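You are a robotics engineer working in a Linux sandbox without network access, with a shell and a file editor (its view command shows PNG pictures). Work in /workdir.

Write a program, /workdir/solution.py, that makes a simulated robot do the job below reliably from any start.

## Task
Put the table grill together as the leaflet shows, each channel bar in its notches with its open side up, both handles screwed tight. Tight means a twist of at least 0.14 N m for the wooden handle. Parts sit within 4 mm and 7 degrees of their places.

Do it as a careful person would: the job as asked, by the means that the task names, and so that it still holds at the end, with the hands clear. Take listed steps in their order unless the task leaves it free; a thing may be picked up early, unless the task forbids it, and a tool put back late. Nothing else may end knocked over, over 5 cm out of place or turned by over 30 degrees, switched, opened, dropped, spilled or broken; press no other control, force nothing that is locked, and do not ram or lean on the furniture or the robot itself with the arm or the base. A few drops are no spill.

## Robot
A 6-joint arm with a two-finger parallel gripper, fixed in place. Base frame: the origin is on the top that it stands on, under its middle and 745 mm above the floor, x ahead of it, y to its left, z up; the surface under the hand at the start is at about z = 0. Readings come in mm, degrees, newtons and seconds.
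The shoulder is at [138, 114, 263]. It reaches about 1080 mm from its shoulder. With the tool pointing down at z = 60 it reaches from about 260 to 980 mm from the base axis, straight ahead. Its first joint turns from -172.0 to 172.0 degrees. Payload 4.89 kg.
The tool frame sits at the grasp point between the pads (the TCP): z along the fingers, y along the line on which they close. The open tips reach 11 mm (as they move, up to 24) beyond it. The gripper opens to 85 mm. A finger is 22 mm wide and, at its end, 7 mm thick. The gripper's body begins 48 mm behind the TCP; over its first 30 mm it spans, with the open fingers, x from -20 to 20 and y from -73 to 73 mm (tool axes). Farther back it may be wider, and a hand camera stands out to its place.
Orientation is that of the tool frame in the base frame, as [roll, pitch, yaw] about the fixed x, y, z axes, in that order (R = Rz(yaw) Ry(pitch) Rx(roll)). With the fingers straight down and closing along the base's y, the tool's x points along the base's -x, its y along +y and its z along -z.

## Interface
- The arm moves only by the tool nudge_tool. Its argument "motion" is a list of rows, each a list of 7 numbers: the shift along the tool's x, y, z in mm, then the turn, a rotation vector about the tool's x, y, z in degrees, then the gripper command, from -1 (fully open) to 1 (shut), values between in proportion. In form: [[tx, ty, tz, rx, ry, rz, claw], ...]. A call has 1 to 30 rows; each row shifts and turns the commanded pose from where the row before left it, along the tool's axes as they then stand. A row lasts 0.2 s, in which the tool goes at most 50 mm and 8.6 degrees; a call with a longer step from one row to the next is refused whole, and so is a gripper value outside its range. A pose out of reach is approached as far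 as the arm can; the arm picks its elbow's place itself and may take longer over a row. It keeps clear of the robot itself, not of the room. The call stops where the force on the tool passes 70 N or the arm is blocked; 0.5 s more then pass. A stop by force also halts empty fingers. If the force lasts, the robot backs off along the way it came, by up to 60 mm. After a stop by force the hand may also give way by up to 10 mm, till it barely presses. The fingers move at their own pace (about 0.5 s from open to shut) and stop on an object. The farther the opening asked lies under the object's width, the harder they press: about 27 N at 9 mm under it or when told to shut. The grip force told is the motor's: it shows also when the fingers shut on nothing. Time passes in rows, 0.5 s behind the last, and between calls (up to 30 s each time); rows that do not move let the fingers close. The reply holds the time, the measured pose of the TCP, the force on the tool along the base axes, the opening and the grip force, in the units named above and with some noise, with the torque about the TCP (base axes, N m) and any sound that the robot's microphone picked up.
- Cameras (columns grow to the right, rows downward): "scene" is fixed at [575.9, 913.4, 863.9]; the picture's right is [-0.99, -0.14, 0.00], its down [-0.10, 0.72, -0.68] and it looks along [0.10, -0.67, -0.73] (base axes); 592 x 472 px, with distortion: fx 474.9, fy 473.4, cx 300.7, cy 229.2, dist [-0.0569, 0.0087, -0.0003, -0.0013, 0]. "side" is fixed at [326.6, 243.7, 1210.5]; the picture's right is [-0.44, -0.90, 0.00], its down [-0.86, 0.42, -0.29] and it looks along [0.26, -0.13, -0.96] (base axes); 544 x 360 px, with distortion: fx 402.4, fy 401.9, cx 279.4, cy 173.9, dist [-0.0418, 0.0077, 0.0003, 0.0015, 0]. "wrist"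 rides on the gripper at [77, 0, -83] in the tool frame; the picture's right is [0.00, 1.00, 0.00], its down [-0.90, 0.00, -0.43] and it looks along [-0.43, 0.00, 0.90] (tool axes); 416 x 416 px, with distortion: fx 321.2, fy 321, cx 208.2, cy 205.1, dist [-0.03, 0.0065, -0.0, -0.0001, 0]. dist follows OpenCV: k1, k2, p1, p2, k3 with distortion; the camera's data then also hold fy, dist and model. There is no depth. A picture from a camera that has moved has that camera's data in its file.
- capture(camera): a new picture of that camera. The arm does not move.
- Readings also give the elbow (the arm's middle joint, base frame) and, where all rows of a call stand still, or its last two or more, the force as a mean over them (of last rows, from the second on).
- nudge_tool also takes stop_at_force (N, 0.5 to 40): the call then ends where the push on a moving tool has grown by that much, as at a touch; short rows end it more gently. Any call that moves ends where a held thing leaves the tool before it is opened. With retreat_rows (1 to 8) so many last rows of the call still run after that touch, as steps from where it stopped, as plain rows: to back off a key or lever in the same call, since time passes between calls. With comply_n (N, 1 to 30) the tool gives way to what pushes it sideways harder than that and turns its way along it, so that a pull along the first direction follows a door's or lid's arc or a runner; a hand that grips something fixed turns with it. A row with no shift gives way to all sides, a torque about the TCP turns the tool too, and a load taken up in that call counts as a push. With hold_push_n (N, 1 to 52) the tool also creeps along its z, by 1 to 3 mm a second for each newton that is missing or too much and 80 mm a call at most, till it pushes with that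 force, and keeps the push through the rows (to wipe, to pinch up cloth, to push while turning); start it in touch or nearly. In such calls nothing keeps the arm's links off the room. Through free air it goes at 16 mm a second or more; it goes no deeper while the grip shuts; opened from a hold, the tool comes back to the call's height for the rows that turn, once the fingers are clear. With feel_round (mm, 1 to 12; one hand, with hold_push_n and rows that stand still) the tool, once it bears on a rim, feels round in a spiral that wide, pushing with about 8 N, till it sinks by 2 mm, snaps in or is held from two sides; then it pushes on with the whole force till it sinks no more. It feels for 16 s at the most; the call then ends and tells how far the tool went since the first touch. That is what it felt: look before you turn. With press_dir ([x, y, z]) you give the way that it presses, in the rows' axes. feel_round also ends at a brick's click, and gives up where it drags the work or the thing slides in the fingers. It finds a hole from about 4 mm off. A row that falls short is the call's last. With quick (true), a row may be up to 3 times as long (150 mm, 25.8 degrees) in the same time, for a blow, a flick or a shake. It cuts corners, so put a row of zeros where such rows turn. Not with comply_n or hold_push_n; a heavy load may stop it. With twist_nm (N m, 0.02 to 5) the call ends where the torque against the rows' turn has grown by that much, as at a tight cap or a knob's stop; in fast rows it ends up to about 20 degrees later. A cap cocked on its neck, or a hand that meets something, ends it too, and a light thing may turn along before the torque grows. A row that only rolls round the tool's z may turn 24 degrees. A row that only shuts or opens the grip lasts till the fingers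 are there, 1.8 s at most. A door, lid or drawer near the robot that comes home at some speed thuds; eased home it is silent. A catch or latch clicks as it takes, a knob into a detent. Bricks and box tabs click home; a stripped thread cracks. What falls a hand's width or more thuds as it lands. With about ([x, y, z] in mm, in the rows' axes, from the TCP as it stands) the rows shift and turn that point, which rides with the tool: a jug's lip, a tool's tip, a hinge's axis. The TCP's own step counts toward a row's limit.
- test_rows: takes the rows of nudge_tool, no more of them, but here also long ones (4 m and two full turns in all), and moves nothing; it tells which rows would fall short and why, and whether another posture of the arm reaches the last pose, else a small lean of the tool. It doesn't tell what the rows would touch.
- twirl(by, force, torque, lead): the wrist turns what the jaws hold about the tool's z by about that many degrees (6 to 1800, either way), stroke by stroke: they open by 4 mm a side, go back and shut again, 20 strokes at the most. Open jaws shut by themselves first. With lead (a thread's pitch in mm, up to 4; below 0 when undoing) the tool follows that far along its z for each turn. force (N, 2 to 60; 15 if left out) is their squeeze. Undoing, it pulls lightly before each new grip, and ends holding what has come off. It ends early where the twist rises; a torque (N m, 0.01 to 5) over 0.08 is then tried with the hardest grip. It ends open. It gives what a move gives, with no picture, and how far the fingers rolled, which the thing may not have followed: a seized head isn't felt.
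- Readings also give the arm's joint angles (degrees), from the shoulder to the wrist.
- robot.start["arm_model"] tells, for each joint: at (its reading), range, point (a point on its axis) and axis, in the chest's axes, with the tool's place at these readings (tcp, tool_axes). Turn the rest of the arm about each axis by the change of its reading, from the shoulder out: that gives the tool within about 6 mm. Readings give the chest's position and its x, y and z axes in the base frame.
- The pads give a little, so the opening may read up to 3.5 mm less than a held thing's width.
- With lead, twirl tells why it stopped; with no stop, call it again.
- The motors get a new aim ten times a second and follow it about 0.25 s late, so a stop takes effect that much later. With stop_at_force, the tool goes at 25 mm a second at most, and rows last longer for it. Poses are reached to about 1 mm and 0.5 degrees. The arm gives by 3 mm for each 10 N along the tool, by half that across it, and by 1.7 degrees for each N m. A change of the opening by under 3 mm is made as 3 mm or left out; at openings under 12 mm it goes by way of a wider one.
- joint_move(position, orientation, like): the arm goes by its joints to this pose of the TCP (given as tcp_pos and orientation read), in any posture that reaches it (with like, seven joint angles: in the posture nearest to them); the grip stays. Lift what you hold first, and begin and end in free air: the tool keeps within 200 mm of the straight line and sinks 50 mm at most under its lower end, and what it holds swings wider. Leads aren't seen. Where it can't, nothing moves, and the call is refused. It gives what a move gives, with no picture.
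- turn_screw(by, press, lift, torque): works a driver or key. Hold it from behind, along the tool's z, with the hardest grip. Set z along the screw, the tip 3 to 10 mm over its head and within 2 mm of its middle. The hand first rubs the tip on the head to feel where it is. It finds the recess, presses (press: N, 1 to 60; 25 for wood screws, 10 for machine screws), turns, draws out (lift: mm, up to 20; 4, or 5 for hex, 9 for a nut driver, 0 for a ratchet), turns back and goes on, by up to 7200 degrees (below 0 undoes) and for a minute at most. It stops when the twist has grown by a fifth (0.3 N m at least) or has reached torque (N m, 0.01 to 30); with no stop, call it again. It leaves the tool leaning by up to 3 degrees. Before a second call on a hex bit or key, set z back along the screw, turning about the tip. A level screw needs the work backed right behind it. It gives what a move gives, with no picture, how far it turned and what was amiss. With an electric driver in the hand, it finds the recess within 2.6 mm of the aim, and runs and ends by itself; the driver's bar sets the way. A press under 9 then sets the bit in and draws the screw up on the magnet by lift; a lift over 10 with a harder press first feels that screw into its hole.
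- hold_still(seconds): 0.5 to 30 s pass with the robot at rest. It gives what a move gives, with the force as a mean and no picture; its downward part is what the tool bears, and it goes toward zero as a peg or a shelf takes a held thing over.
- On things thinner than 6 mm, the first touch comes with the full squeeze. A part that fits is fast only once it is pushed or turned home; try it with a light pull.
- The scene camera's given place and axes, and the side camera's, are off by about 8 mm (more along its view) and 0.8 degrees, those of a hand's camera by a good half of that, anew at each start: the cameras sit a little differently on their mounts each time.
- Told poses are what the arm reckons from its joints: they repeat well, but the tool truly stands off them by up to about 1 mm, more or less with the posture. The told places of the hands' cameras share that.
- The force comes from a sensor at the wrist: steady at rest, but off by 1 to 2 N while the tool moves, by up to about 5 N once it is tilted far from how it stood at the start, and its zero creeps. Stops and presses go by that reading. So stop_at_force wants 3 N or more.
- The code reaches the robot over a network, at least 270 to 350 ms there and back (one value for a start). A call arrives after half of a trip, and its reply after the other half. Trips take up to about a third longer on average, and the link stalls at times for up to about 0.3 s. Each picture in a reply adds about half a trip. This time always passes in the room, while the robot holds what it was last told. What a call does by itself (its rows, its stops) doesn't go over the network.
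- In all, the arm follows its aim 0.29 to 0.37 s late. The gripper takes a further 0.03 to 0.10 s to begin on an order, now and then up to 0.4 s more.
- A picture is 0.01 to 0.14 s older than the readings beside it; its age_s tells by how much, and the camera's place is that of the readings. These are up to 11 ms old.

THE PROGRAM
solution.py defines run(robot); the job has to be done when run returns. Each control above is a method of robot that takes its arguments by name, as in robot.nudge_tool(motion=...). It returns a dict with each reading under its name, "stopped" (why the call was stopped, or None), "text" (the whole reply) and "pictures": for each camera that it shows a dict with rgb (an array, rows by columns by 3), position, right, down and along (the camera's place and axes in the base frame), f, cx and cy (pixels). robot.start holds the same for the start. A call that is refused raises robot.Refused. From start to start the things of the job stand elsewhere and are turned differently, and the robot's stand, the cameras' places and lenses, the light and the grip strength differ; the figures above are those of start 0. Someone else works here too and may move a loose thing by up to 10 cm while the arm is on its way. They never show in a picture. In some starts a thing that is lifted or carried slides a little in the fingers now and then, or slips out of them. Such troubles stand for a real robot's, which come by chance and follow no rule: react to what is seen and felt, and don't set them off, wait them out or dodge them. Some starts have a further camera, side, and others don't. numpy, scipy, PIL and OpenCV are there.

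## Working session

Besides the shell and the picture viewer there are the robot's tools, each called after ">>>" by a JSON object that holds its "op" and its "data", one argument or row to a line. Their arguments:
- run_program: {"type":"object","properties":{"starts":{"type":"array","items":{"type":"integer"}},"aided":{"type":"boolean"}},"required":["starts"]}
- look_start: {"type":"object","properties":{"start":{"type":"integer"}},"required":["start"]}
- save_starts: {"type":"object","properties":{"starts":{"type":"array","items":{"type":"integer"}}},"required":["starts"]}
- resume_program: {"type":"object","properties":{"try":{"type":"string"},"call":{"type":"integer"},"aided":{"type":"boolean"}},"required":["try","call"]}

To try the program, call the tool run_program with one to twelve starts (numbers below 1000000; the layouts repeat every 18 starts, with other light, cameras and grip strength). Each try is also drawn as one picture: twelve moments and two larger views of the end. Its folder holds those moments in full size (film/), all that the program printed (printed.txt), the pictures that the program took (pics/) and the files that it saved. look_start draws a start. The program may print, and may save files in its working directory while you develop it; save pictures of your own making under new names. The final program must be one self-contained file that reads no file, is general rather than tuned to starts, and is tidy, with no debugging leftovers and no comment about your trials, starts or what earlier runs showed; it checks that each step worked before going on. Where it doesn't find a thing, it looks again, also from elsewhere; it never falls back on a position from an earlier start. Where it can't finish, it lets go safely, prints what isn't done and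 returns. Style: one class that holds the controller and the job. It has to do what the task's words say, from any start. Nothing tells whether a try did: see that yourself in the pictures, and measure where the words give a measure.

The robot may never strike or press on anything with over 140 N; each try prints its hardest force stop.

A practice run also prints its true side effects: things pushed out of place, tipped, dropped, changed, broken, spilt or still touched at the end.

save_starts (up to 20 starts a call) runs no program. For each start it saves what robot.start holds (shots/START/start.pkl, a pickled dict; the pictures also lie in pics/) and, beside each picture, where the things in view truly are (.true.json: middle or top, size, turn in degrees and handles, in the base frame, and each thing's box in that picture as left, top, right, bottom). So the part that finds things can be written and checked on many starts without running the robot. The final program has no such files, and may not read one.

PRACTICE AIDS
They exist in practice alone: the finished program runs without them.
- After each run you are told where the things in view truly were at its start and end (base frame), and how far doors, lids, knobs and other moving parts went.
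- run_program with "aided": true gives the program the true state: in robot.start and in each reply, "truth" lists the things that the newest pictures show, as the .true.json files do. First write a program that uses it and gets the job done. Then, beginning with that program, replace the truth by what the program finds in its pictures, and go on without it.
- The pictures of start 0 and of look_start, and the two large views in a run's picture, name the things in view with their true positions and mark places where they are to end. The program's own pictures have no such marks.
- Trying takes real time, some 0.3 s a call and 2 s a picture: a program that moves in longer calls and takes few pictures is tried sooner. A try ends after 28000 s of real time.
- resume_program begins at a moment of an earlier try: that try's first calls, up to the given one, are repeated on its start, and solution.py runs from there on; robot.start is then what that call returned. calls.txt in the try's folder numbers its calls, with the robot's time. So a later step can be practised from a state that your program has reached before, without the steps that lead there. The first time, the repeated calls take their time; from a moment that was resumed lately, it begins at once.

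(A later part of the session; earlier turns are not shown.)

```bash
cd /workdir && cat src/c_vision.py src/d_room.py
```

```text
    # ------------------------------------------------------------------------------------- seeing

    @staticmethod
    def pose_of(picture):
        pose = frame(*picture["position"])
        pose[:3, :3] = Rotation.from_matrix(np.transpose([picture[k] for k in ("right", "down", "along")])).as_matrix()
        return pose

    def look(self, camera="wrist"):
        """A new picture with its camera's data."""
        picture = self.robot.capture(camera=camera)["pictures"][camera]
        logs = np.log(cv2.GaussianBlur(picture["rgb"].astype(np.float32), (0, 0), 0.7) + 8)
        shades = np.dstack([logs[..., 1], logs[..., 0] - logs[..., 1], logs[..., 1] - logs[..., 2]])
        view = SimpleNamespace(camera=camera, told=self.pose_of(picture), lens=picture, shades=shades,
                               clear=np.ones(logs.shape[:2], np.uint8))
        if camera == "wrist":
            view.clear = self.unhidden(view, self.tool() @ fingers(self.gap()), 14)
        return view

    def eye(self, view):
        """The true pose of a view's camera, as far as its mount is known."""
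        return view.told @ self.mounts[view.camera]

    def project(self, view, points, eye=None):
        """The pixels of points; those behind the camera land far outside the picture."""
        local = apply(inv(self.eye(view) if eye is None else eye), points)
        x, y = np.moveaxis(np.clip(local[..., :2] / np.maximum(local[..., 2:], 1e-3), -3, 3), -1, 0)
        lens, square = view.lens, x * x + y * y
        k1, k2, p1, p2 = lens["dist"][:4]
        gain = 1 + k1 * np.minimum(square, 1.5) + k2 * np.minimum(square, 1.5) ** 2
        return np.stack([lens["f"] * (x * gain + 2 * p1 * x * y + p2 * (square + 2 * x * x)) + lens["cx"],
                         lens["fy"] * (y * gain + 2 * p2 * x * y + p1 * (square + 2 * y * y)) + lens["cy"]], -1)

    def unhidden(self, view, shape, margin):
        """The mask of a view's pixels that neither the fingers nor this shape cover."""
        covered = np.zeros_like(view.clear)
        for one in shape:
            points = apply(one, CUBE)
            points = (points[:, None] + points[None]).reshape(-1, 3) / 2
            points = points[apply(inv(self.eye(view)), points)[:, 2] > 15]
            if len(points):
                cv2.fillConvexPoly(covered, cv2.convexHull(self.project(view, points).astype(np.int32)), 1)
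        return view.clear & ~cv2.dilate(covered, np.ones((2 * margin + 1,) * 2, np.uint8))

    @staticmethod
    def sample(image, pixels, method=cv2.INTER_LINEAR):
        return cv2.remap(image, pixels.astype(np.float32), None, method)

    def learn_tint(self, views):
        """Finds the table's hue in one camera: that of the warmest large area in the arm's reach."""
        floor = self.grid((self.shoulder[0], self.shoulder[1]), 850, 10)
        hues = np.vstack([self.sample(view.shades, self.project(view, floor), cv2.INTER_NEAREST)[
            self.sample(view.clear, self.project(view, floor), cv2.INTER_NEAREST) > 0] for view in views])[:, 1:]
        tint = hues[np.argsort(hues.sum(1))[int(0.7 * len(hues)):int(0.85 * len(hues))]].mean(0)
        for _ in range(4):
            tint = np.median(hues[norm(hues - tint, axis=1) < 0.08], axis=0)
        self.tints[views[0].camera] = tint

    def colours(self, view):
        """How much each pixel is grey, red, wood, brass or table, from 0 to 1."""
        red, yellow = np.moveaxis(view.shades[..., 1:] - self.tints[view.camera], -1, 0)
        return np.dstack([ramp(-red - yellow, 0.07, 0.19), ramp(red - 0.5 * yellow, 0.06, 0.18),
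                          ramp(yellow - 0.7 * abs(red), 0.03, 0.11), ramp(yellow, 0.33, 0.5),
                          ramp(-np.hypot(red, yellow), -0.1, -0.05)]).astype(np.float32)

    @staticmethod
    def grid(middle, reach, step):
        """A square of points on the table, rows along y and columns along x."""
        offsets = np.arange(-reach, reach + step / 2, step)
        x, y = np.meshgrid(middle[0] + offsets, middle[1] + offsets)
        return np.dstack([x, y, np.zeros_like(x)])

    def chart(self, views, masks, points):
        """The colours at these points, mostly from the steepest views; NaN where none shows them."""
        total = weights = 0
        for view, mask in zip(views, masks):
            pixels, rays = self.project(view, points), self.eye(view)[:3, 3] - points
            weight = self.sample(mask, pixels, cv2.INTER_NEAREST) * (rays[..., 2] / norm(rays, axis=-1)) ** 10
            total = total + weight[..., None].astype(np.float32) * self.sample(self.colours(view), pixels)
            weights = weights + weight[..., None].astype(np.float32)
        return total / np.where(weights > 0, weights, np.nan)

    def locate(self, kind, views, middle, reach, step, known=(), pull=0.0):
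        """The likely poses of things of one kind near a place, as (score, pose), the best first. The
        pull is what a score counts less for each mm from that place."""
        patches = LOOKS[kind]
        size = int(np.ceil(max(np.hypot(max(map(abs, p[2:4])), max(map(abs, p[4:6]))) for p in patches) / step))
        points = self.grid(middle, reach + size * step, step)
        masks = [self.unhidden(view, self.solid(known), 2) for view in views]
        charts = {z: np.nan_to_num(self.chart(views, masks, points + [0, 0, z]), nan=0.3)
                  for z in {patch[1] for patch in patches}}
        best, yaws = np.full(points.shape[:2], -1.0, np.float32), np.zeros(points.shape[:2])
        local = self.grid((0, 0), size * step, step)
        for yaw in np.arange(0, 360 / len(variants(kind, np.eye(4))), np.clip(130 / size, 3, 6)):
            x, y, _ = np.moveaxis(apply(frame(rz=-yaw), local) / step, -1, 0)
            kernels = {}
            for colour, z, x0, x1, y0, y1, weight in patches:
                inside = (ramp(np.minimum(x - x0 / step, x1 / step - x), -0.5, 0.5)
                          * ramp(np.minimum(y - y0 / step, y1 / step - y), -0.5, 0.5))
                kernels[colour, z] = kernels.get((colour, z), 0) + weight * inside / inside.sum()
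            score = sum(cv2.filter2D(charts[z][..., colour], -1, kernel.astype(np.float32))
                        for (colour, z), kernel in kernels.items())
            yaws[score > best] = yaw
            best = np.maximum(best, score)
        found = []
        best[abs(points[..., :2] - middle[:2]).max(-1) > reach] = -1
        while best.max() > 0.3 and len(found) < 16:
            cell = np.unravel_index((best - pull * norm(points[..., :2] - middle[:2], axis=-1)).argmax(), best.shape)
            pose = frame(*points[cell], rz=yaws[cell])
            found.append((float(best[cell]), pose))
            best[(abs(apply(inv(pose), points)[..., :2]) < EXTENTS[kind][:2] + 6).all(-1)] = -1
        return found

    def edge_profiles(self, kind, pose, view, others, offsets):
        """For each visible point on a thing's edges: the picture's edge strength across that edge,
        and how far the edge moves with the six steps of the thing and the six of the camera."""
        eye, (local, directions) = self.eye(view), EDGES[kind]
        points = apply(pose, local)
        pixels = self.project(view, points)
        along = self.project(view, apply(pose, local + directions)) - pixels
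        mask = cv2.erode(view.clear, np.ones((7, 7), np.uint8), borderValue=0)
        seen = self.sample(mask, pixels[None], cv2.INTER_NEAREST)[0] > 0
        seen &= norm(along, axis=1) * norm(points - eye[:3, 3], axis=1) > 0.3 * view.lens["f"]
        seen[seen] = ~hidden_by(np.vstack([pose @ SHAPES[kind], others]), eye[:3, 3], points[seen])
        if not seen.any():
            return np.zeros((0, len(offsets))), np.zeros((0, 12))
        local, points, pixels = local[seen], points[seen], pixels[seen]
        along = along[seen] / norm(along[seen], axis=1, keepdims=True)
        across = along[:, ::-1] * [1, -1]
        lines = pixels[:, None] + offsets[:, None] * across[:, None]
        shades = sum(self.sample(view.shades, lines + k * along[:, None], cv2.INTER_CUBIC) for k in (-1.5, 0, 1.5)) / 3
        strength = norm(np.gradient(shades, offsets, axis=1) * [1, 3, 3], axis=-1)
        strength = strength / (strength + 0.08) * self.sample(mask, lines, cv2.INTER_NEAREST)
        moved = [self.project(view, apply(stepped(pose, step), local)) for step in 0.1 * np.eye(6)]
        moved += [self.project(view, points, stepped(eye, step)) for step in 0.1 * np.eye(6)]
        return strength, ((np.array(moved) - pixels) * across).sum(-1).T / 0.1

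    def fit(self, kind, pose, views, spread, others=(), mount_spread=(0,) * 6):
        """Moves a thing, within about the spread of its six steps, until its edges lie on those in
        the views; with a mount spread, the camera's mount is corrected too. Gives the pose and how
        well the edges agree, from 0 to 1."""
        spread, camera = np.r_[spread, mount_spread], views[0].camera
        mount, others = self.mounts[camera], self.solid(others)
        state, result, agreement = np.zeros(12), pose, 0.0
        for reach, blurs in ((40, (5, 2.5, 1.2)), (8, (1.2,))):
            offsets = np.arange(-reach, reach + 0.1, 0.5)
            strength, slopes = map(np.vstack, zip(*[self.edge_profiles(kind, result, view, others, offsets)
                                                    for view in views]))
            if len(strength) < 12:
                break
            change, agreement = self.align(strength, slopes * spread, offsets, state, blurs)
            state = state + change
            result = stepped(pose, (state * spread)[:6])
            self.mounts[camera] = stepped(mount, (state * spread)[6:])
        return result, agreement

    @staticmethod
    def align(strength, slopes, offsets, state, blurs):
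        """The change of the state (in spreads) that brings most edge points onto strong edges."""
        rows, change = np.arange(len(strength)), np.zeros(len(state))

        def columns(shifts):
            return np.clip(np.rint(2 * (shifts - offsets[0])).astype(int), 0, len(offsets) - 1)

        _, gains, directions = np.linalg.svd(slopes, full_matrices=False)
        for blur in blurs:
            soft = gaussian_filter1d(strength, 2 * blur, axis=1) - 0.5 * gaussian_filter1d(strength, 6 * blur, axis=1)
            for direction in 3 * list(directions[gains > 1]):
                pace = min(0.3 * blur / abs(slopes @ direction).max(), 0.2)
                trials = change + np.outer(np.arange(-40, 41) * pace, direction)
                scores = soft[rows, columns(trials @ slopes.T)].sum(1) - 0.15 * ((state + trials) ** 2).sum(1)
                change = trials[scores.argmax()]
        before, after = np.roll(strength, 1, axis=1), np.roll(strength, -1, axis=1)
        peaks = strength * ((strength > before) & (strength >= after))
        places = offsets + 0.25 * (after - before) / np.maximum(2 * strength - before - after, 1e-6)
        for width in (1.5, 1.2, 1.0, 0.8, 0.8, 0.8):
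            votes = peaks * np.exp(-0.5 * ((offsets - (slopes @ change)[:, None]) / width) ** 2)
            weights, targets = 0.5 * votes.max(1) ** 2, places[rows, votes.argmax(1)]
            change = np.linalg.solve(slopes.T * weights @ slopes + np.eye(len(state)),
                                     slopes.T @ (weights * np.where(weights > 1e-4, targets, 0)) - state)
        return change, float(votes.max(1).mean())

    def is_upset(self, thing, views):
        """Tells whether a thing is a bar that shows no pair of bright rims, as it would with its open side up."""
        x, y = np.meshgrid(np.arange(-75, 75), np.arange(-16, 16.1, 0.5))
        contrasts = []
        for view in views if thing.kind == "bar" else ():
            pixels = self.project(view, apply(thing.pose, np.dstack([x, y, np.full(x.shape, 16)])))
            profiles = self.sample(view.shades, pixels, cv2.INTER_CUBIC)[..., 0].reshape(len(y), 10, -1).mean(-1)
            seen = self.sample(view.clear, pixels, cv2.INTER_NEAREST).reshape(len(y), 10, -1).all((0, 2))
            rims = cv2.dilate(cv2.morphologyEx(profiles, cv2.MORPH_TOPHAT, np.ones((11, 1))), np.ones((3, 1)))
            if seen.any():
                contrasts.append(np.median(np.minimum(rims[:-31], rims[31:]).max(0)[seen]))
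        return bool(max(contrasts, default=1) < 0.12)

    @staticmethod
    def solid(things):
        """The shape that these things make together."""
        return np.vstack([np.zeros((0, 4, 4))] + [thing.pose @ SHAPES[thing.kind] for thing in things])

    # ----------------------------------------------------------------------------------- the room

    def bare_table(self, views):
        """The cells of the room's chart in which these views show the table's top."""
        bare = self.chart(views, [view.clear for view in views], self.floor)[..., TABLE] > 0.5
        return cv2.morphologyEx(bare.astype(np.uint8), cv2.MORPH_OPEN, np.ones((3, 3)))

    def measure_table(self, bare):
        """Finds the table's outline, as a flat box, round its bare parts and the robot's foot. A wall may
        stand at any edge, though neither close to the shoulder nor where the cook stands, in front of the
        firebox; the leeway is each cell's distance from such walls."""
        wide = cv2.morphologyEx(bare, cv2.MORPH_OPEN, np.ones((6, 6)))
        _, areas, sizes, _ = cv2.connectedComponentsWithStats(cv2.dilate(wide, np.ones((15, 15))))
        if len(sizes) < 2:
            raise RuntimeError("no table in sight")
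        top = (areas == 1 + sizes[1:, cv2.CC_STAT_AREA].argmax()) & (wide > 0) | (norm(self.floor, axis=-1) < 100)
        middle, (length, width), angle = cv2.minAreaRect(self.floor[top][:, :2].astype(np.float32))
        self.table = frame(*middle, rz=angle) @ box(-length / 2, length / 2, -width / 2, width / 2, -1, 1)
        cells = apply(inv(self.table), self.floor)
        insets = [(1 - side * cells[..., axis]) * size / 2 for (axis, size), side in product(enumerate((length, width)), (-1, 1))]
        shoulder = self.cells(self.shoulder)
        cook = self.cells((self.firebox.pose @ frame(y=-800) if self.firebox else self.tool())[:3, 3])
        self.leeway = np.min([inset + max(0, 275 - inset[shoulder], 80 - inset[cook]) for inset in insets], axis=0)

    def room_around(self, things):
        """How far each cell of the chart lies from these things' outlines."""
        spaces = [(abs(apply(inv(thing.pose), self.floor))[..., :2] - EXTENTS[thing.kind][:2]).max(-1)
                  for thing in things]
        return np.min(spaces, axis=0)

    def chart_heights(self, bare):
        """Gives a height to all that covers the table and is no part of the kit: the broader, the taller.
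        What is very broad, like the leaflet, is taken to lean back from its front edge. What was free before
        stays free, as the growing grill hides more and more of the table."""
        on_table = abs(apply(inv(self.table), self.floor)).max(-1) < 1
        covered = (on_table & (bare == 0) & (self.room_around(self.things) > 25)).astype(np.uint8)
        covered = cv2.morphologyEx(covered, cv2.MORPH_OPEN, np.ones((3, 3)))
        covered = cv2.morphologyEx(covered, cv2.MORPH_CLOSE, np.ones((5, 5)))
        depths = CELL * cv2.distanceTransform(covered, cv2.DIST_L2, 5)
        count, areas = cv2.connectedComponents(covered)
        x, y, _ = np.moveaxis(apply(inv(self.firebox.pose), self.floor), -1, 0)
        heights, foot = np.zeros(bare.shape, np.float32), norm(self.floor, axis=-1) < 340
        for area in (areas == index for index in range(1, count)):
            heights[area] = min(TALLEST, 4 * depths[area].max())
            if np.ptp(x[area]) > 300 and y[area].mean() > 0 and foot[area].mean() < 0.5:
                fronts = np.where(abs(x[area][:, None] - x[area]) < 20, y[area], np.inf).min(1)
                heights[area] = np.minimum(TALLEST, 2 * (y[area] - fronts))
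        heights[foot] = np.minimum(heights[foot], 135)
        self.heights = np.minimum(self.heights, cv2.dilate(heights, np.ones((3, 3))))

    def cells(self, points):
        """The indices of the chart's cells under these points."""
        index = np.clip(np.rint((points[..., :2] - self.floor[0, 0, :2]) / CELL).astype(int), 0, len(self.floor) - 1)
        return index[..., 1], index[..., 0]

    def body(self, joints, gap, load=None):
        """For each posture, points on the arm, the hand and its load."""
        hand = hand_points(round(gap)) if load is None else np.vstack([hand_points(round(gap)), load])
        links = links_for(joints, self.shoulder)
        return np.concatenate([apply(link, own) for link, own in zip(links, [*LIMBS, hand])], axis=-2)

    def clearance(self, joints, gap, things, load=None, leeway=15):
        """For each posture, how far the arm, the hand and the points of its load stay from the room
        and from these things; none, if they come nearer to a wall than the leeway."""
        points = self.body(joints, gap, load)
        cells = self.cells(points)
        space = np.where(self.leeway[cells] > leeway, points[..., 2] - self.heights[cells], -np.inf)
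        low = points[..., 2] < 200
        points, nearest = points[low], space[low]
        for thing in things:
            local = apply(inv(thing.pose), points)
            near = (abs(local) < EXTENTS[thing.kind] + 30).all(-1)
            nearest[near] = np.minimum(nearest[near], distance_to(SHAPES[thing.kind], local[near]))
        space[low] = nearest
        return space.min(-1)
```

```bash
cd /workdir && cat src/e_motion.py
```

```text
    # ------------------------------------------------------------------------------------- moving

    def rows(self, path):
        return [[*steps(start, end).tolist(), self.claw] for start, end in pairwise([self.tool(), *path])]

    def follow(self, path, **options):
        """Moves through these poses, one for each row, and checks that the load is still there."""
        self.reading = self.robot.nudge_tool(motion=self.rows(path), **options)
        if self.held and self.gap() < max(self.held.width - 5, self.held.width / 2):
            self.held = None
            raise RuntimeError("it slipped out of the fingers")

    def set_gap(self, gap):
        self.claw = float(1 - 2 * gap / 85)
        self.follow([self.tool()])

    def glide(self, poses, speed=42.0):
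        """Goes through a series of poses, starting and ending gently."""
        strides = np.array([steps(start, end) for start, end in pairwise(poses)])
        rows = np.r_[0, np.maximum(norm(strides[:, :3], axis=1) / speed, norm(strides[:, 3:], axis=1) / 7).cumsum()]
        for begin, end in pairwise(np.linspace(0, rows[-1], 2 + int(rows[-1] / 26))):
            ticks = np.arange(int(end - begin) + 4) + 0.5
            pace = np.minimum(1, np.minimum(ticks / 2.5, ticks[::-1] / 3.5))
            places = np.interp(begin + (end - begin) * pace.cumsum() / pace.sum(), rows, range(len(rows))) * (1 - 1e-9)
            path = [stepped(poses[int(place)], place % 1 * strides[int(place)]) for place in places]
            self.follow(path)
            if self.reading["stopped"] or distance(self.tool(), path[-1]) > 10:
                raise RuntimeError(f"the arm did not arrive: {self.reading['stopped'] or 'out of reach'}")

    def feel_towards(self, goal, pace, force):
        """Moves straight towards a pose by so many mm for each row, and tells whether it touched."""
        start = self.tool()
        count = 1 + int(distance(start, goal) / pace)
        path = [stepped(start, share * steps(start, goal)) for share in np.arange(1, count + 1) / count]
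        for first in range(0, count, 30):
            self.follow(path[first:first + 30], stop_at_force=force)
            if self.reading["stopped"]:
                return True
        return False

    def can_follow(self, joints):
        """Asks the robot whether it could go through these postures without meeting itself."""
        joints = joints[np.linspace(0, len(joints) - 1, min(len(joints), 30)).round().astype(int)]
        return "fall short" not in self.robot.test_rows(motion=self.rows(links_for(joints, self.shoulder)[-1]))["text"]

    def can_reach(self, pose, height=0):
        """Asks the robot whether it could come down to a pose from that height above it."""
        here, above, there = joints_for(np.array([self.tool(), raised(pose, height), pose]), self.shoulder)
        return self.can_follow(np.vstack([np.linspace(here, above, 13)[1:], there]))

    def ascent(self, pose, level, scatter):
        """The postures that raise a pose to a level, drawn in or out as far as the reach requires, and
        aside at random by about the scatter."""
        outward = (pose[:2, 3] - self.shoulder[:2]) / norm(pose[:2, 3] - self.shoulder[:2])
        rise, reaches = max(0, level - pose[2, 3]), np.arange(-240, 241, 15)
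        shifts = np.outer(reaches, outward) + self.random.normal(0, scatter, 2)
        shares = np.linspace(0, 1, 1 + int(np.ceil((rise + 2 * scatter) / 15)))
        joints = joints_for(frame(*np.multiply.outer(shifts.T, shares ** 2), rise * shares) @ pose, self.shoulder)
        return joints[np.argmin(strain(joints[:, -1]) + abs(reaches) / 20)]

    def travel(self, goal):
        """Goes to a pose in free air: up, across at the lowest level that is clear, and down."""
        start, held = self.tool(), self.held
        load = held and np.vstack(apply(frame(ry=np.array([-SWING, 0, SWING])) @ inv(held.grasp), EDGES[held.thing.kind][0][::5]))
        things = self.others(held and held.thing)
        ends = joints_for(np.array([start, goal]), self.shoulder)
        if not np.isfinite(ends).all():
            raise RuntimeError("the place is out of reach")
        leeway = min(-5, self.leeway[self.cells(self.body(ends, self.gap(), load))].min() - 15)
        clearance = partial(self.clearance, gap=self.gap(), things=things, load=load, leeway=leeway)
        margins = np.minimum(clearance(ends), 12) - 3
        for scatter, level in product((0, 30, 60, 60, 90, 120), range(int(min(start[2, 3], goal[2, 3])), 640, 35)):
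            up, down = self.ascent(start, level, scatter), self.ascent(goal, level, scatter)[::-1]
            if not np.isfinite(np.vstack([up, down])).all():
                continue
            across = np.linspace(up[-1], down[0], 2 + int(abs(down[0] - up[-1]) @ JOINT_SWEEP / 35))
            legs = [leg for leg in ((up, margins[0]), (across, 25), (down, margins[1])) if np.ptp(leg[0], axis=0).max() > 0.1]
            if (all(clearance(joints).min() >= margin for joints, margin in legs)
                    and self.can_follow(np.vstack([up, across, down]))):
                for joints, _ in legs:
                    self.glide(links_for(joints, self.shoulder)[-1])
                return
        raise RuntimeError("no free way for the arm")

    # ----------------------------------------------------------------------------------- planning

    def doubt(self, count):
        """Random costs that grow with each setback, so that a new attempt goes another way."""
        return self.random.uniform(0, 0.8 * min(self.setbacks, 4), count)

    def look_at(self, point, reach, unlike=(), side=(0, 0, 1)):
        """Takes a picture of a point from that far away, as nearly from the given side as the arm can,
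        and from elsewhere than these views."""
        lean, bearing, roll = combinations((0, 12, 24, 36, 48), range(0, 360, 30), range(0, 360, 30))
        eyes = frame(*point, ry=lean, rz=bearing) @ frame(z=reach, rx=180, rz=roll - bearing) @ frame(rx=-6)
        poses = eyes @ inv(self.camera)
        joints = joints_for(poses, self.shoulder)
        aside = np.degrees(np.arccos(np.minimum(1, (eyes[:, :3, 3] - point) @ side / reach)))
        costs = np.where(bearing > 30 * lean, np.inf, aside / 12) + 3 * strain(joints) + self.doubt(len(poses))
        costs += np.nan_to_num(abs(joints - joints_for(self.tool(), self.shoulder)).max(-1) / 50)
        for view in unlike:
            costs += 5 * ramp(distance(eyes, view.told), 0.55 * reach, 0)
            costs += 2 * ramp(np.vecdot(eyes[:, :3, 0], view.told[:3, 0]), 0, 1)
        if self.gap() < 80:
            self.set_gap(85)
        for index in np.argsort(costs)[:np.isfinite(costs).sum()]:
            if self.clearance(joints[index], 85, self.things) > 35 and self.can_reach(poses[index]):
                self.travel(poses[index])
                return self.look()
        raise RuntimeError("no place to look from")

    def effort(self, poses):
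        """The cost of the postures in which the tool comes down to these poses."""
        strains = [strain(joints_for(raised(poses, height), self.shoulder)) for height in (0, 50)]
        return np.where(poses[..., 2, 2] < -0.2, 2 * np.maximum(*strains) + 7 * (1 + poses[..., 2, 2]), np.inf)

    def tightness(self, pose, gap, things):
        """The cost of coming down to a pose with little room for the hand; infinite with none."""
        space = self.clearance(joints_for(raised(pose, np.r_[0:20:4, 20:51:5]), self.shoulder), gap, things).min()
        return 3 * ramp(space, 4, 0) ** 2 if space > 0.3 else np.inf

    def plan(self, thing, targets, extras=0.0, limit=np.inf):
        """The best way to grip a thing and the best of the target poses to take it to, each of which
        may have an extra cost; None if there is none under the limit."""
        ways = GRIPS[thing.kind]
        costs = ways.cost + self.effort(thing.pose @ ways.approach) + self.doubt(len(ways))
        for pose in self.mishaps:
            costs += 5 * ramp(norm((thing.pose @ ways.approach - pose) * [60, 60, 60, 1], axis=(1, 2)), 40, 10)
        ways, costs = ways[costs < limit], costs[costs < limit]
        totals = costs[:, None] + self.effort(targets @ ways.hold[:, None]) + extras
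        best = None
        for i in np.argsort(totals.min(1, initial=np.inf)):
            if totals[i].min() >= limit:
                break
            pick = thing.pose @ ways[i].approach
            totals[i] += self.tightness(pick, ways[i].opening, self.things)
            for j in np.argsort(totals[i])[:40]:
                if totals[i, j] >= limit:
                    break
                place = targets[j] @ ways[i].hold
                total = totals[i, j] + self.tightness(place, ways[i].release, self.others(thing))
                if total < limit and self.can_reach(pick, 50) and self.can_reach(place, 50):
                    best, limit = (ways[i], targets[j]), total - 0.2
        return best

    def free_spots(self, thing, kind):
        """Poses on the bare table, in easy reach, for a thing that is then of this kind; and their costs."""
        on_table = abs(apply(inv(self.table), self.floor)).max(-1) < 0.97
        room = np.minimum(CELL * cv2.distanceTransform((on_table & (self.heights == 0)).astype(np.uint8), cv2.DIST_L2, 5),
                          self.room_around(self.others(thing)))
        cells = self.floor[::4, ::4]
        cells = cells[(room[::4, ::4] > 40) & (abs(norm(cells[..., :2] - self.shoulder[:2], axis=-1) - 570) < 190)]
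        spots = frame(cells[:, :1], cells[:, 1:2], rz=np.arange(0, 360, 30)).reshape(-1, 4, 4)
        outline = combinations(np.linspace(-1, 1, 9), (-1, 1), (0,)).T * EXTENTS[kind]
        space = room[self.cells(apply(spots, outline))].min(-1)
        costs = distance(spots, thing.pose) / 400 + 4 * ramp(space, 110, 30)
        costs += self.effort(spots[:, None] @ frame(z=40, rx=180, rz=np.array([0, 180]))).min(1)
        best = [index for index in np.argsort(costs) if space[index] > 30][:240]
        return spots[best], costs[best]
```

```bash
cd /workdir && cat src/f_job.py
```

```text
    # ------------------------------------------------------------------------------------ finding

    def sweep(self):
        """Takes pictures of all the table that is in reach, from high up."""
        counts = np.ceil(2 * norm(self.table[:3, :2], axis=0) / 350).astype(int)
        x, y = combinations(*[(2 * np.arange(count) + 1) / count - 1 for count in counts])
        stations = list(apply(self.table, np.c_[x, y, 0 * x]))
        views = []
        while stations:
            station = stations.pop(int(np.argmin(norm(stations - self.tool()[:3, 3], axis=1))))
            outward = (station - self.shoulder) * [1, 1, 0]
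            if norm(outward) > 150:
                try:
                    views.append(self.look_at(station + outward * (np.clip(norm(outward), 300, 980) / norm(outward) - 1), 500))
                except RuntimeError as problem:
                    print(f"part of the table was not seen: {problem}")
        if not views:
            raise RuntimeError("the table cannot be seen")
        return views

    def survey(self, views):
        """Finds the firebox and every part that is not yet on it, and charts what else is in the way."""
        bare = self.bare_table(views)
        self.measure_table(bare)
        self.things = [thing for thing in self.things if self.firebox is thing or self.firebox is thing.base]
        middle, reach = self.table[:3, 3], abs(self.table[:2, :2]).sum(1).max()
        for kind, count in (("firebox", 1), ("rack", 1), ("pan", 1), ("gutter", 1), ("bar", 8), ("handle", 2), ("upright", 2)):
            count -= sum(thing.kind == kind or (kind in HANDLES and thing.kind in HANDLES) for thing in self.things)
            found = self.locate(kind, views, middle, reach, 3 if kind in HANDLES else 4, self.things) if count > 0 else []
            for score, pose in [one for one in found if abs(apply(inv(self.table), one[1][None, :3, 3])).max() < 1][:count]:
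                if score > SURE:
                    self.adopt(self.add(kind, pose), views)
        if self.firebox is None:
            raise RuntimeError("the firebox was not found")
        self.chart_heights(bare)

    def adopt(self, thing, views):
        """Takes in a newly found thing, and what stands in it."""
        if thing.kind == "firebox":
            self.firebox = thing
        if thing.kind not in HANDLES:
            self.measure(thing, views, [5, 5, 0, 0, 0, 2])
        if thing.kind == "rack":
            for kind, slot in RACK_SLOTS:
                pose, agreement = self.fit(kind, thing.pose @ slot, views, [5, 1, 0, 1, 0, 0.5], self.things)
                if agreement > CLEAR_EDGES:
                    self.add(kind, pose, thing)

    def view_firebox(self, count):
        """Takes pictures of the firebox from so many sides."""
        views = []
        for x in (0, 50, -50, 0)[:count]:
            views.append(self.look_at(apply(self.firebox.pose, np.array([[x, 0, 60]]))[0], 310, views))
        return views

    def calibrate(self):
        """Measures the firebox and the hand camera's mount together."""
        for _ in range(2):
            views, mount = self.view_firebox(4), self.mounts["wrist"]
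            if [self.measure(self.firebox, views, [5, 5, 0, 0, 0, 1.5], [4, 4, 5, 0.5, 0.5, 0.5], least)
                    for least in (CLEAR_EDGES, SHARP_EDGES)][-1]:
                return
            self.mounts["wrist"] = mount
            self.find(self.firebox)
        raise RuntimeError("the firebox could not be measured")

    def measure(self, thing, views, spread, mount_spread=(0,) * 6, least=CLEAR_EDGES):
        """Corrects a thing's pose from views in which it is expected, and tells whether it is there."""
        pose, agreement = self.fit(thing.kind, thing.pose, views, spread, self.others(thing), mount_spread)
        if agreement > least:
            self.relocate(thing, pose)
        return agreement > least

    def sight(self, thing, view):
        """Finds a thing again in a view, even if it has been moved; tells whether it did."""
        if thing.base is not None:
            return self.measure(thing.base, [view], [2, 2, 0, 0, 0, 1]) and self.measure(thing, [view], [4, 1, 0.5, 0.5, 0.5, 0.5])
        known = [other for other in self.others(thing) if other.base is not thing]
        found = self.locate(thing.kind, [view], thing.pose[:3, 3], 125, 1.5 if thing.kind in HANDLES else 2.5, known, 0.001)
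        if not found or found[0][0] < SURE:
            return False
        self.relocate(thing, min(variants(thing.kind, found[0][1]), key=lambda pose: abs(steps(thing.pose, pose)[5])))
        sharp = thing.kind in HANDLES or self.measure(thing, [view], [3, 3, 0, 0, 0, 2])
        thing.upset = self.is_upset(thing, [view])
        return sharp or thing.upset

    def find(self, thing):
        """Goes to look at a thing, if need be from several sides; what stands on edge is seen aslant."""
        views, side = [], (thing.base.pose @ frame(rx=30) if thing.base else thing.pose)[:3, 2]
        for reach in (170 + 1.2 * EXTENTS[thing.kind][0], 400, 400):
            views.append(self.look_at(thing.pose[:3, 3] + [0, 0, EXTENTS[thing.kind][2] / 2], reach, views, side))
            if self.sight(thing, views[-1]):
                return
        raise RuntimeError(f"the {thing.kind} is not where it was")

    def is_there(self, thing, view):
        """Tells whether a close view, which may show little or nothing of it, agrees with a thing's place."""
        if thing.base is None and thing is not self.firebox:
            inside = EXTENTS[thing.kind] * combinations(np.linspace(-0.9, 0.9, 19), (-0.5, 0, 0.5), (0.4,)).T
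            bare = self.chart([view], [view.clear], apply(thing.pose, inside)[None])[..., TABLE]
            if (bare > 0.5).sum() > 0.3 * np.isfinite(bare).sum():
                return False
        if thing.kind in HANDLES or thing.upset:
            return True
        _, agreement = self.fit(thing.kind, thing.pose, [view], [1.5, 1.5, 0.5, 0, 0, 0.4], self.others(thing))
        return not 0 < agreement < CLEAR_EDGES

    # ----------------------------------------------------------------------------------- handling

    def lift(self, height):
        """Raises the hand, and stops if what it holds is caught."""
        if self.feel_towards(raised(self.tool(), height), 4, 10):
            raise RuntimeError("something holds it down")

    def pick(self, thing, way):
        """Grips a thing and lifts it; tells whether it was still there."""
        goal = thing.pose @ way.approach
        self.set_gap(way.opening)
        self.travel(raised(goal, 50))
        if not self.is_there(thing, self.look()):
            self.setbacks += 1
            return False
        self.mishaps.append(goal)
        if self.feel_towards(goal, 4, 6) and distance(self.tool(), goal) > 3:
            raise RuntimeError("the fingers met something")
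        grasp = way.hold @ inv(way.approach) @ inv(thing.pose) @ self.tool()
        grasp[:3, :3] = way.hold[:3, :3]
        self.set_gap(0)
        if abs(self.gap() - way.width) > min(3, way.width / 2):
            raise RuntimeError("the fingers did not shut on it")
        self.mishaps.pop()
        self.held = SimpleNamespace(thing=thing, grasp=grasp, width=way.width, release=way.release)
        if thing.base is not self.firebox:
            thing.home = thing.pose, thing.base
        self.lift(45)
        thing.base = None
        return True

    def let_go(self, base):
        """Leaves the held thing on a base, and draws the fingers off it."""
        held, self.held = self.held, None
        held.thing.pose, held.thing.base = self.tool() @ inv(held.grasp), base
        self.set_gap(held.release)
        self.feel_towards(self.tool() @ frame(z=-15), 4, 10)
        self.lift(35)

    def bring_over(self, target):
        """Carries the held thing to above a pose, and gives the tool's pose down there."""
        goal = target @ self.held.grasp
        self.travel(raised(goal, 45 + EXTENTS[self.held.thing.kind][0] * np.sin(np.radians(SWING))))
        return goal

    def lower(self, goal, slack, search):
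        """Lowers the held thing towards a pose of the tool. If it stays more than the slack above it, the
        hand pushes it level and may then search for the way in. Gives the height that remains."""
        def height():
            return self.tool()[2, 3] - goal[2, 3]

        if not (self.feel_towards(raised(goal, 14), 4, 5) or self.feel_towards(raised(goal, -9), 1.5, 4)):
            raise RuntimeError("there is nothing under it")
        if height() > slack:
            self.feel_towards(raised(goal, -9), 1.5, 9)
        before = 45
        while search and slack < height() < before - 1.5:
            before = height()
            self.follow([self.tool()] * 5, hold_push_n=8, feel_round=5, press_dir=(-self.tool()[2, :3]).tolist())
        return height()

    def put_down(self, target, base=None):
        """Sets the held thing down on the table or in the rack."""
        thing = self.held.thing
        self.lower(self.bring_over(target), 5, base is not None)
        self.let_go(base)
        thing.pose = target

    def hover(self, seat):
        """Brings the held thing over its seat, checks that the firebox is there, and gives the tool's pose at the seat."""
        held = self.held
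        goal, view = self.bring_over(self.firebox.pose @ seat), self.look()
        held.thing.pose = self.tool() @ inv(held.grasp)
        if not self.is_there(self.firebox, view):
            raise RuntimeError("the firebox is not where it was")
        return goal

    def insert(self, seat):
        """Lowers the held part into its seat and lets go; tells whether it was felt to go right in."""
        thing = self.held.thing
        for aside, enough in ((0, 6), (2, 6), (-2, 7), (0, 9)):
            # A bar finds its notches by its own weight; searching would shake the others out of place.
            height = self.lower(self.hover(seat @ frame(y=aside)), 2, thing.kind != "bar")
            if height < enough:
                self.let_go(self.firebox)
                return abs(height) < 2 or self.touch_top(thing, self.firebox.pose @ seat) < 2.2
            self.lift(45 - height)
        raise RuntimeError("it does not go in")

    def touch_top(self, thing, place):
        """Feels with the fingertips how far a thing stands above its place."""
        gap = max(0, GRIPS[thing.kind].width.min() - 9)
        poses = variants(thing.kind, place) @ frame(z=EXTENTS[thing.kind][2] + fingertip(gap), rx=180)
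        goal = poses[self.effort(poses).argmin()]
        self.set_gap(gap)
        self.travel(raised(goal, 30))
        touched = self.feel_towards(raised(goal, -5), 1.5, 4)
        height = self.tool()[2, 3] - goal[2, 3]
        self.lift(35)
        if not touched:
            thing.base = None
            raise RuntimeError(f"the {thing.kind} is not on the firebox")
        thing.pose[2, 3] = place[2, 3] + height
        return height

    def screw_on(self, seat):
        """Sets the held handle on its stud and screws it tight."""
        thing, goal = self.held.thing, self.hover(seat)
        if self.lower(goal, 7.5, True) > 7.5:
            raise RuntimeError("the handle did not find its stud")
        self.held = None
        thing.pose, thing.base = self.firebox.pose @ seat, self.firebox
        turned, tight = 0, False
        for _ in range(5):
            self.reading = self.robot.twirl(by=720, force=15, torque=0.25, lead=1.25)
            turned += self.reading["fingers rolled"]
            tight = "twist" in str(self.reading["stopped"]) and turned > 540
            if tight:
                break
            if self.reading["stopped"]:  # it has jammed too soon, so the thread is started anew
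                self.reading, turned = self.robot.twirl(by=-turned - 90, force=30, lead=-1.25), 0
        self.set_gap(44)
        self.lift(45)
        return tight

    def check_firebox(self):
        """Measures the firebox anew, and gives the views of it."""
        views = self.view_firebox(2)
        if not self.measure(self.firebox, views, [2, 2, 0, 0, 0, 0.7], least=SHARP_EDGES):
            raise RuntimeError("the firebox is not where it was")
        return views

    def is_seated(self, thing, seat, felt, views):
        """Tells whether a part sits in its seat. One that was felt to go home can be off only lengthwise."""
        if thing.kind in HANDLES:
            return felt
        if felt:
            thing.pose = self.firebox.pose @ seat
        if not self.measure(thing, views, [3, 0.5, 0.5, 0.3, 0.2 if felt else 1, 0.2]):
            thing.base = None
            raise RuntimeError(f"the {thing.kind} is not on the firebox")
        thing.upset, error = self.is_upset(thing, views), steps(self.firebox.pose @ seat, thing.pose)[0]
        if felt:
            thing.pose = self.firebox.pose @ seat @ frame(error)
        return felt and not thing.upset and abs(error) < 2.8

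    def advance(self, kind, seat):
        """Moves one part of this kind on towards its seat, and tells whether it now sits there."""
        loose = [thing for thing in self.things if thing.seat is None and thing.kind in (HANDLES if kind in HANDLES else [kind])]
        if not loose:
            raise RuntimeError("none is in sight")
        thing = loose[np.argmin([norm(one.pose[:3, 3] - self.shoulder) / 150 - 9 * (one.base is self.firebox) - 6 * (one.kind == "upright")
                                 for one in loose] + self.doubt(len(loose)))]
        if thing.base is not self.firebox:
            self.find(thing)
        ready = thing.kind == kind and not thing.upset
        direct = ready and self.plan(thing, variants(kind, self.firebox.pose @ seat), limit=DIRECT[kind])
        if direct:
            way, target = direct
            seat = inv(self.firebox.pose) @ target
            if self.pick(thing, way):
                felt = self.screw_on(seat) if kind == "upright" else self.insert(seat)
                thing.seat = seat if self.is_seated(thing, seat, felt, self.check_firebox()) else None
            return thing.seat is not None
        self.move_closer(thing)
        return False

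    def move_closer(self, thing):
        """Puts a thing down where it is easy to grip. If that can be done at once, a handle is stood up and
        an upset bar is tipped onto its next side."""
        turns = [("upright", STAND_UP)] * (thing.kind == "handle") + [("bar", TIPPED)] * thing.upset
        for kind, turn in [*turns, (thing.kind, frame())]:
            spots, costs = self.free_spots(thing, kind)
            plan = self.plan(thing, spots @ turn, costs)
            if plan:
                if self.pick(thing, plan[0]):
                    self.put_down(plan[1])
                    thing.kind, thing.pose = kind, plan[1] @ inv(turn)
                return
        raise RuntimeError(f"there is no way to grip the {thing.kind}")

    def gather(self):
        """Fetches a bar that the arm reaches only lying low, while the grill is not yet in its way;
        tells whether that work is over."""
        far = [thing for thing in self.things if thing.kind == "bar" and norm((thing.pose[:3, 3] - self.shoulder)[:2]) > 1000]
        if not far or self.setbacks > 2:
            return True
        self.find(far[0])
        self.move_closer(far[0])
        return False

    def free_hand(self):
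        """Puts back what the hand holds, or else sets it down where it is, and raises the hand."""
        if self.held and self.held.thing.base is None:
            with suppress(*self.failures):
                self.lift(30)
                self.put_down(*self.held.thing.home)
        if self.held:
            self.feel_towards(raised(self.tool(), -self.tool()[2, 3]), 3, 12)
            self.let_go(self.held.thing.base)
        elif self.tool()[2, 3] < 200:
            self.set_gap(min(85, self.gap() + 8))
            self.lift(45)

    def take_stock(self):
        """Gets to know the table, the kit and the hand camera, at the start and after a setback."""
        if self.firebox is None:
            view = self.look("scene")
            self.learn_tint([view])
            self.measure_table(self.bare_table([view]))
            self.things, self.heights = [], np.full(self.leeway.shape, TALLEST)
        views = self.sweep()
        self.learn_tint(views)
        if self.firebox is None:
            self.survey(views)
        self.calibrate()
        self.survey(views)

    def persist(self, name, action):
        """Repeats an action until it tells that it is done; tells whether it came to that."""
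        self.setbacks = 0
        for _ in range(ATTEMPTS):
            try:
                if self.lost:
                    self.free_hand()
                    self.take_stock()
                    self.lost = False
                if action():
                    return True
            except self.failures as problem:
                print(f"{name}: {problem}")
                self.setbacks, self.lost = self.setbacks + 1, True
        return False

    def review(self):
        """Looks the grill over, and notes the bars that have crept along their notches."""
        views = self.check_firebox()
        for thing in self.things:
            if thing.kind == "bar" and thing.seat is not None and not self.is_seated(thing, thing.seat, True, views):
                thing.seat = None
        return True

    def steps_left(self):
        taken = [thing.seat for thing in self.things if thing.seat is not None]
        return [step for step in STEPS if not any(distance(step[2], seat) < 1 for seat in taken)]

    def run(self):
        self.persist("getting ready", self.gather)
        for _ in range(3):
            if not all(self.persist(name, partial(self.advance, kind, seat)) for name, kind, seat in self.steps_left()):
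                break
            if self.persist("the last look", self.review) and not self.steps_left():
                print("the grill is put together")
                return
        with suppress(*self.failures):
            self.free_hand()
        print("not done:", ", ".join(step[0] for step in self.steps_left()) or "the last look")


def run(robot):
    GrillAssembly(robot).run()
```

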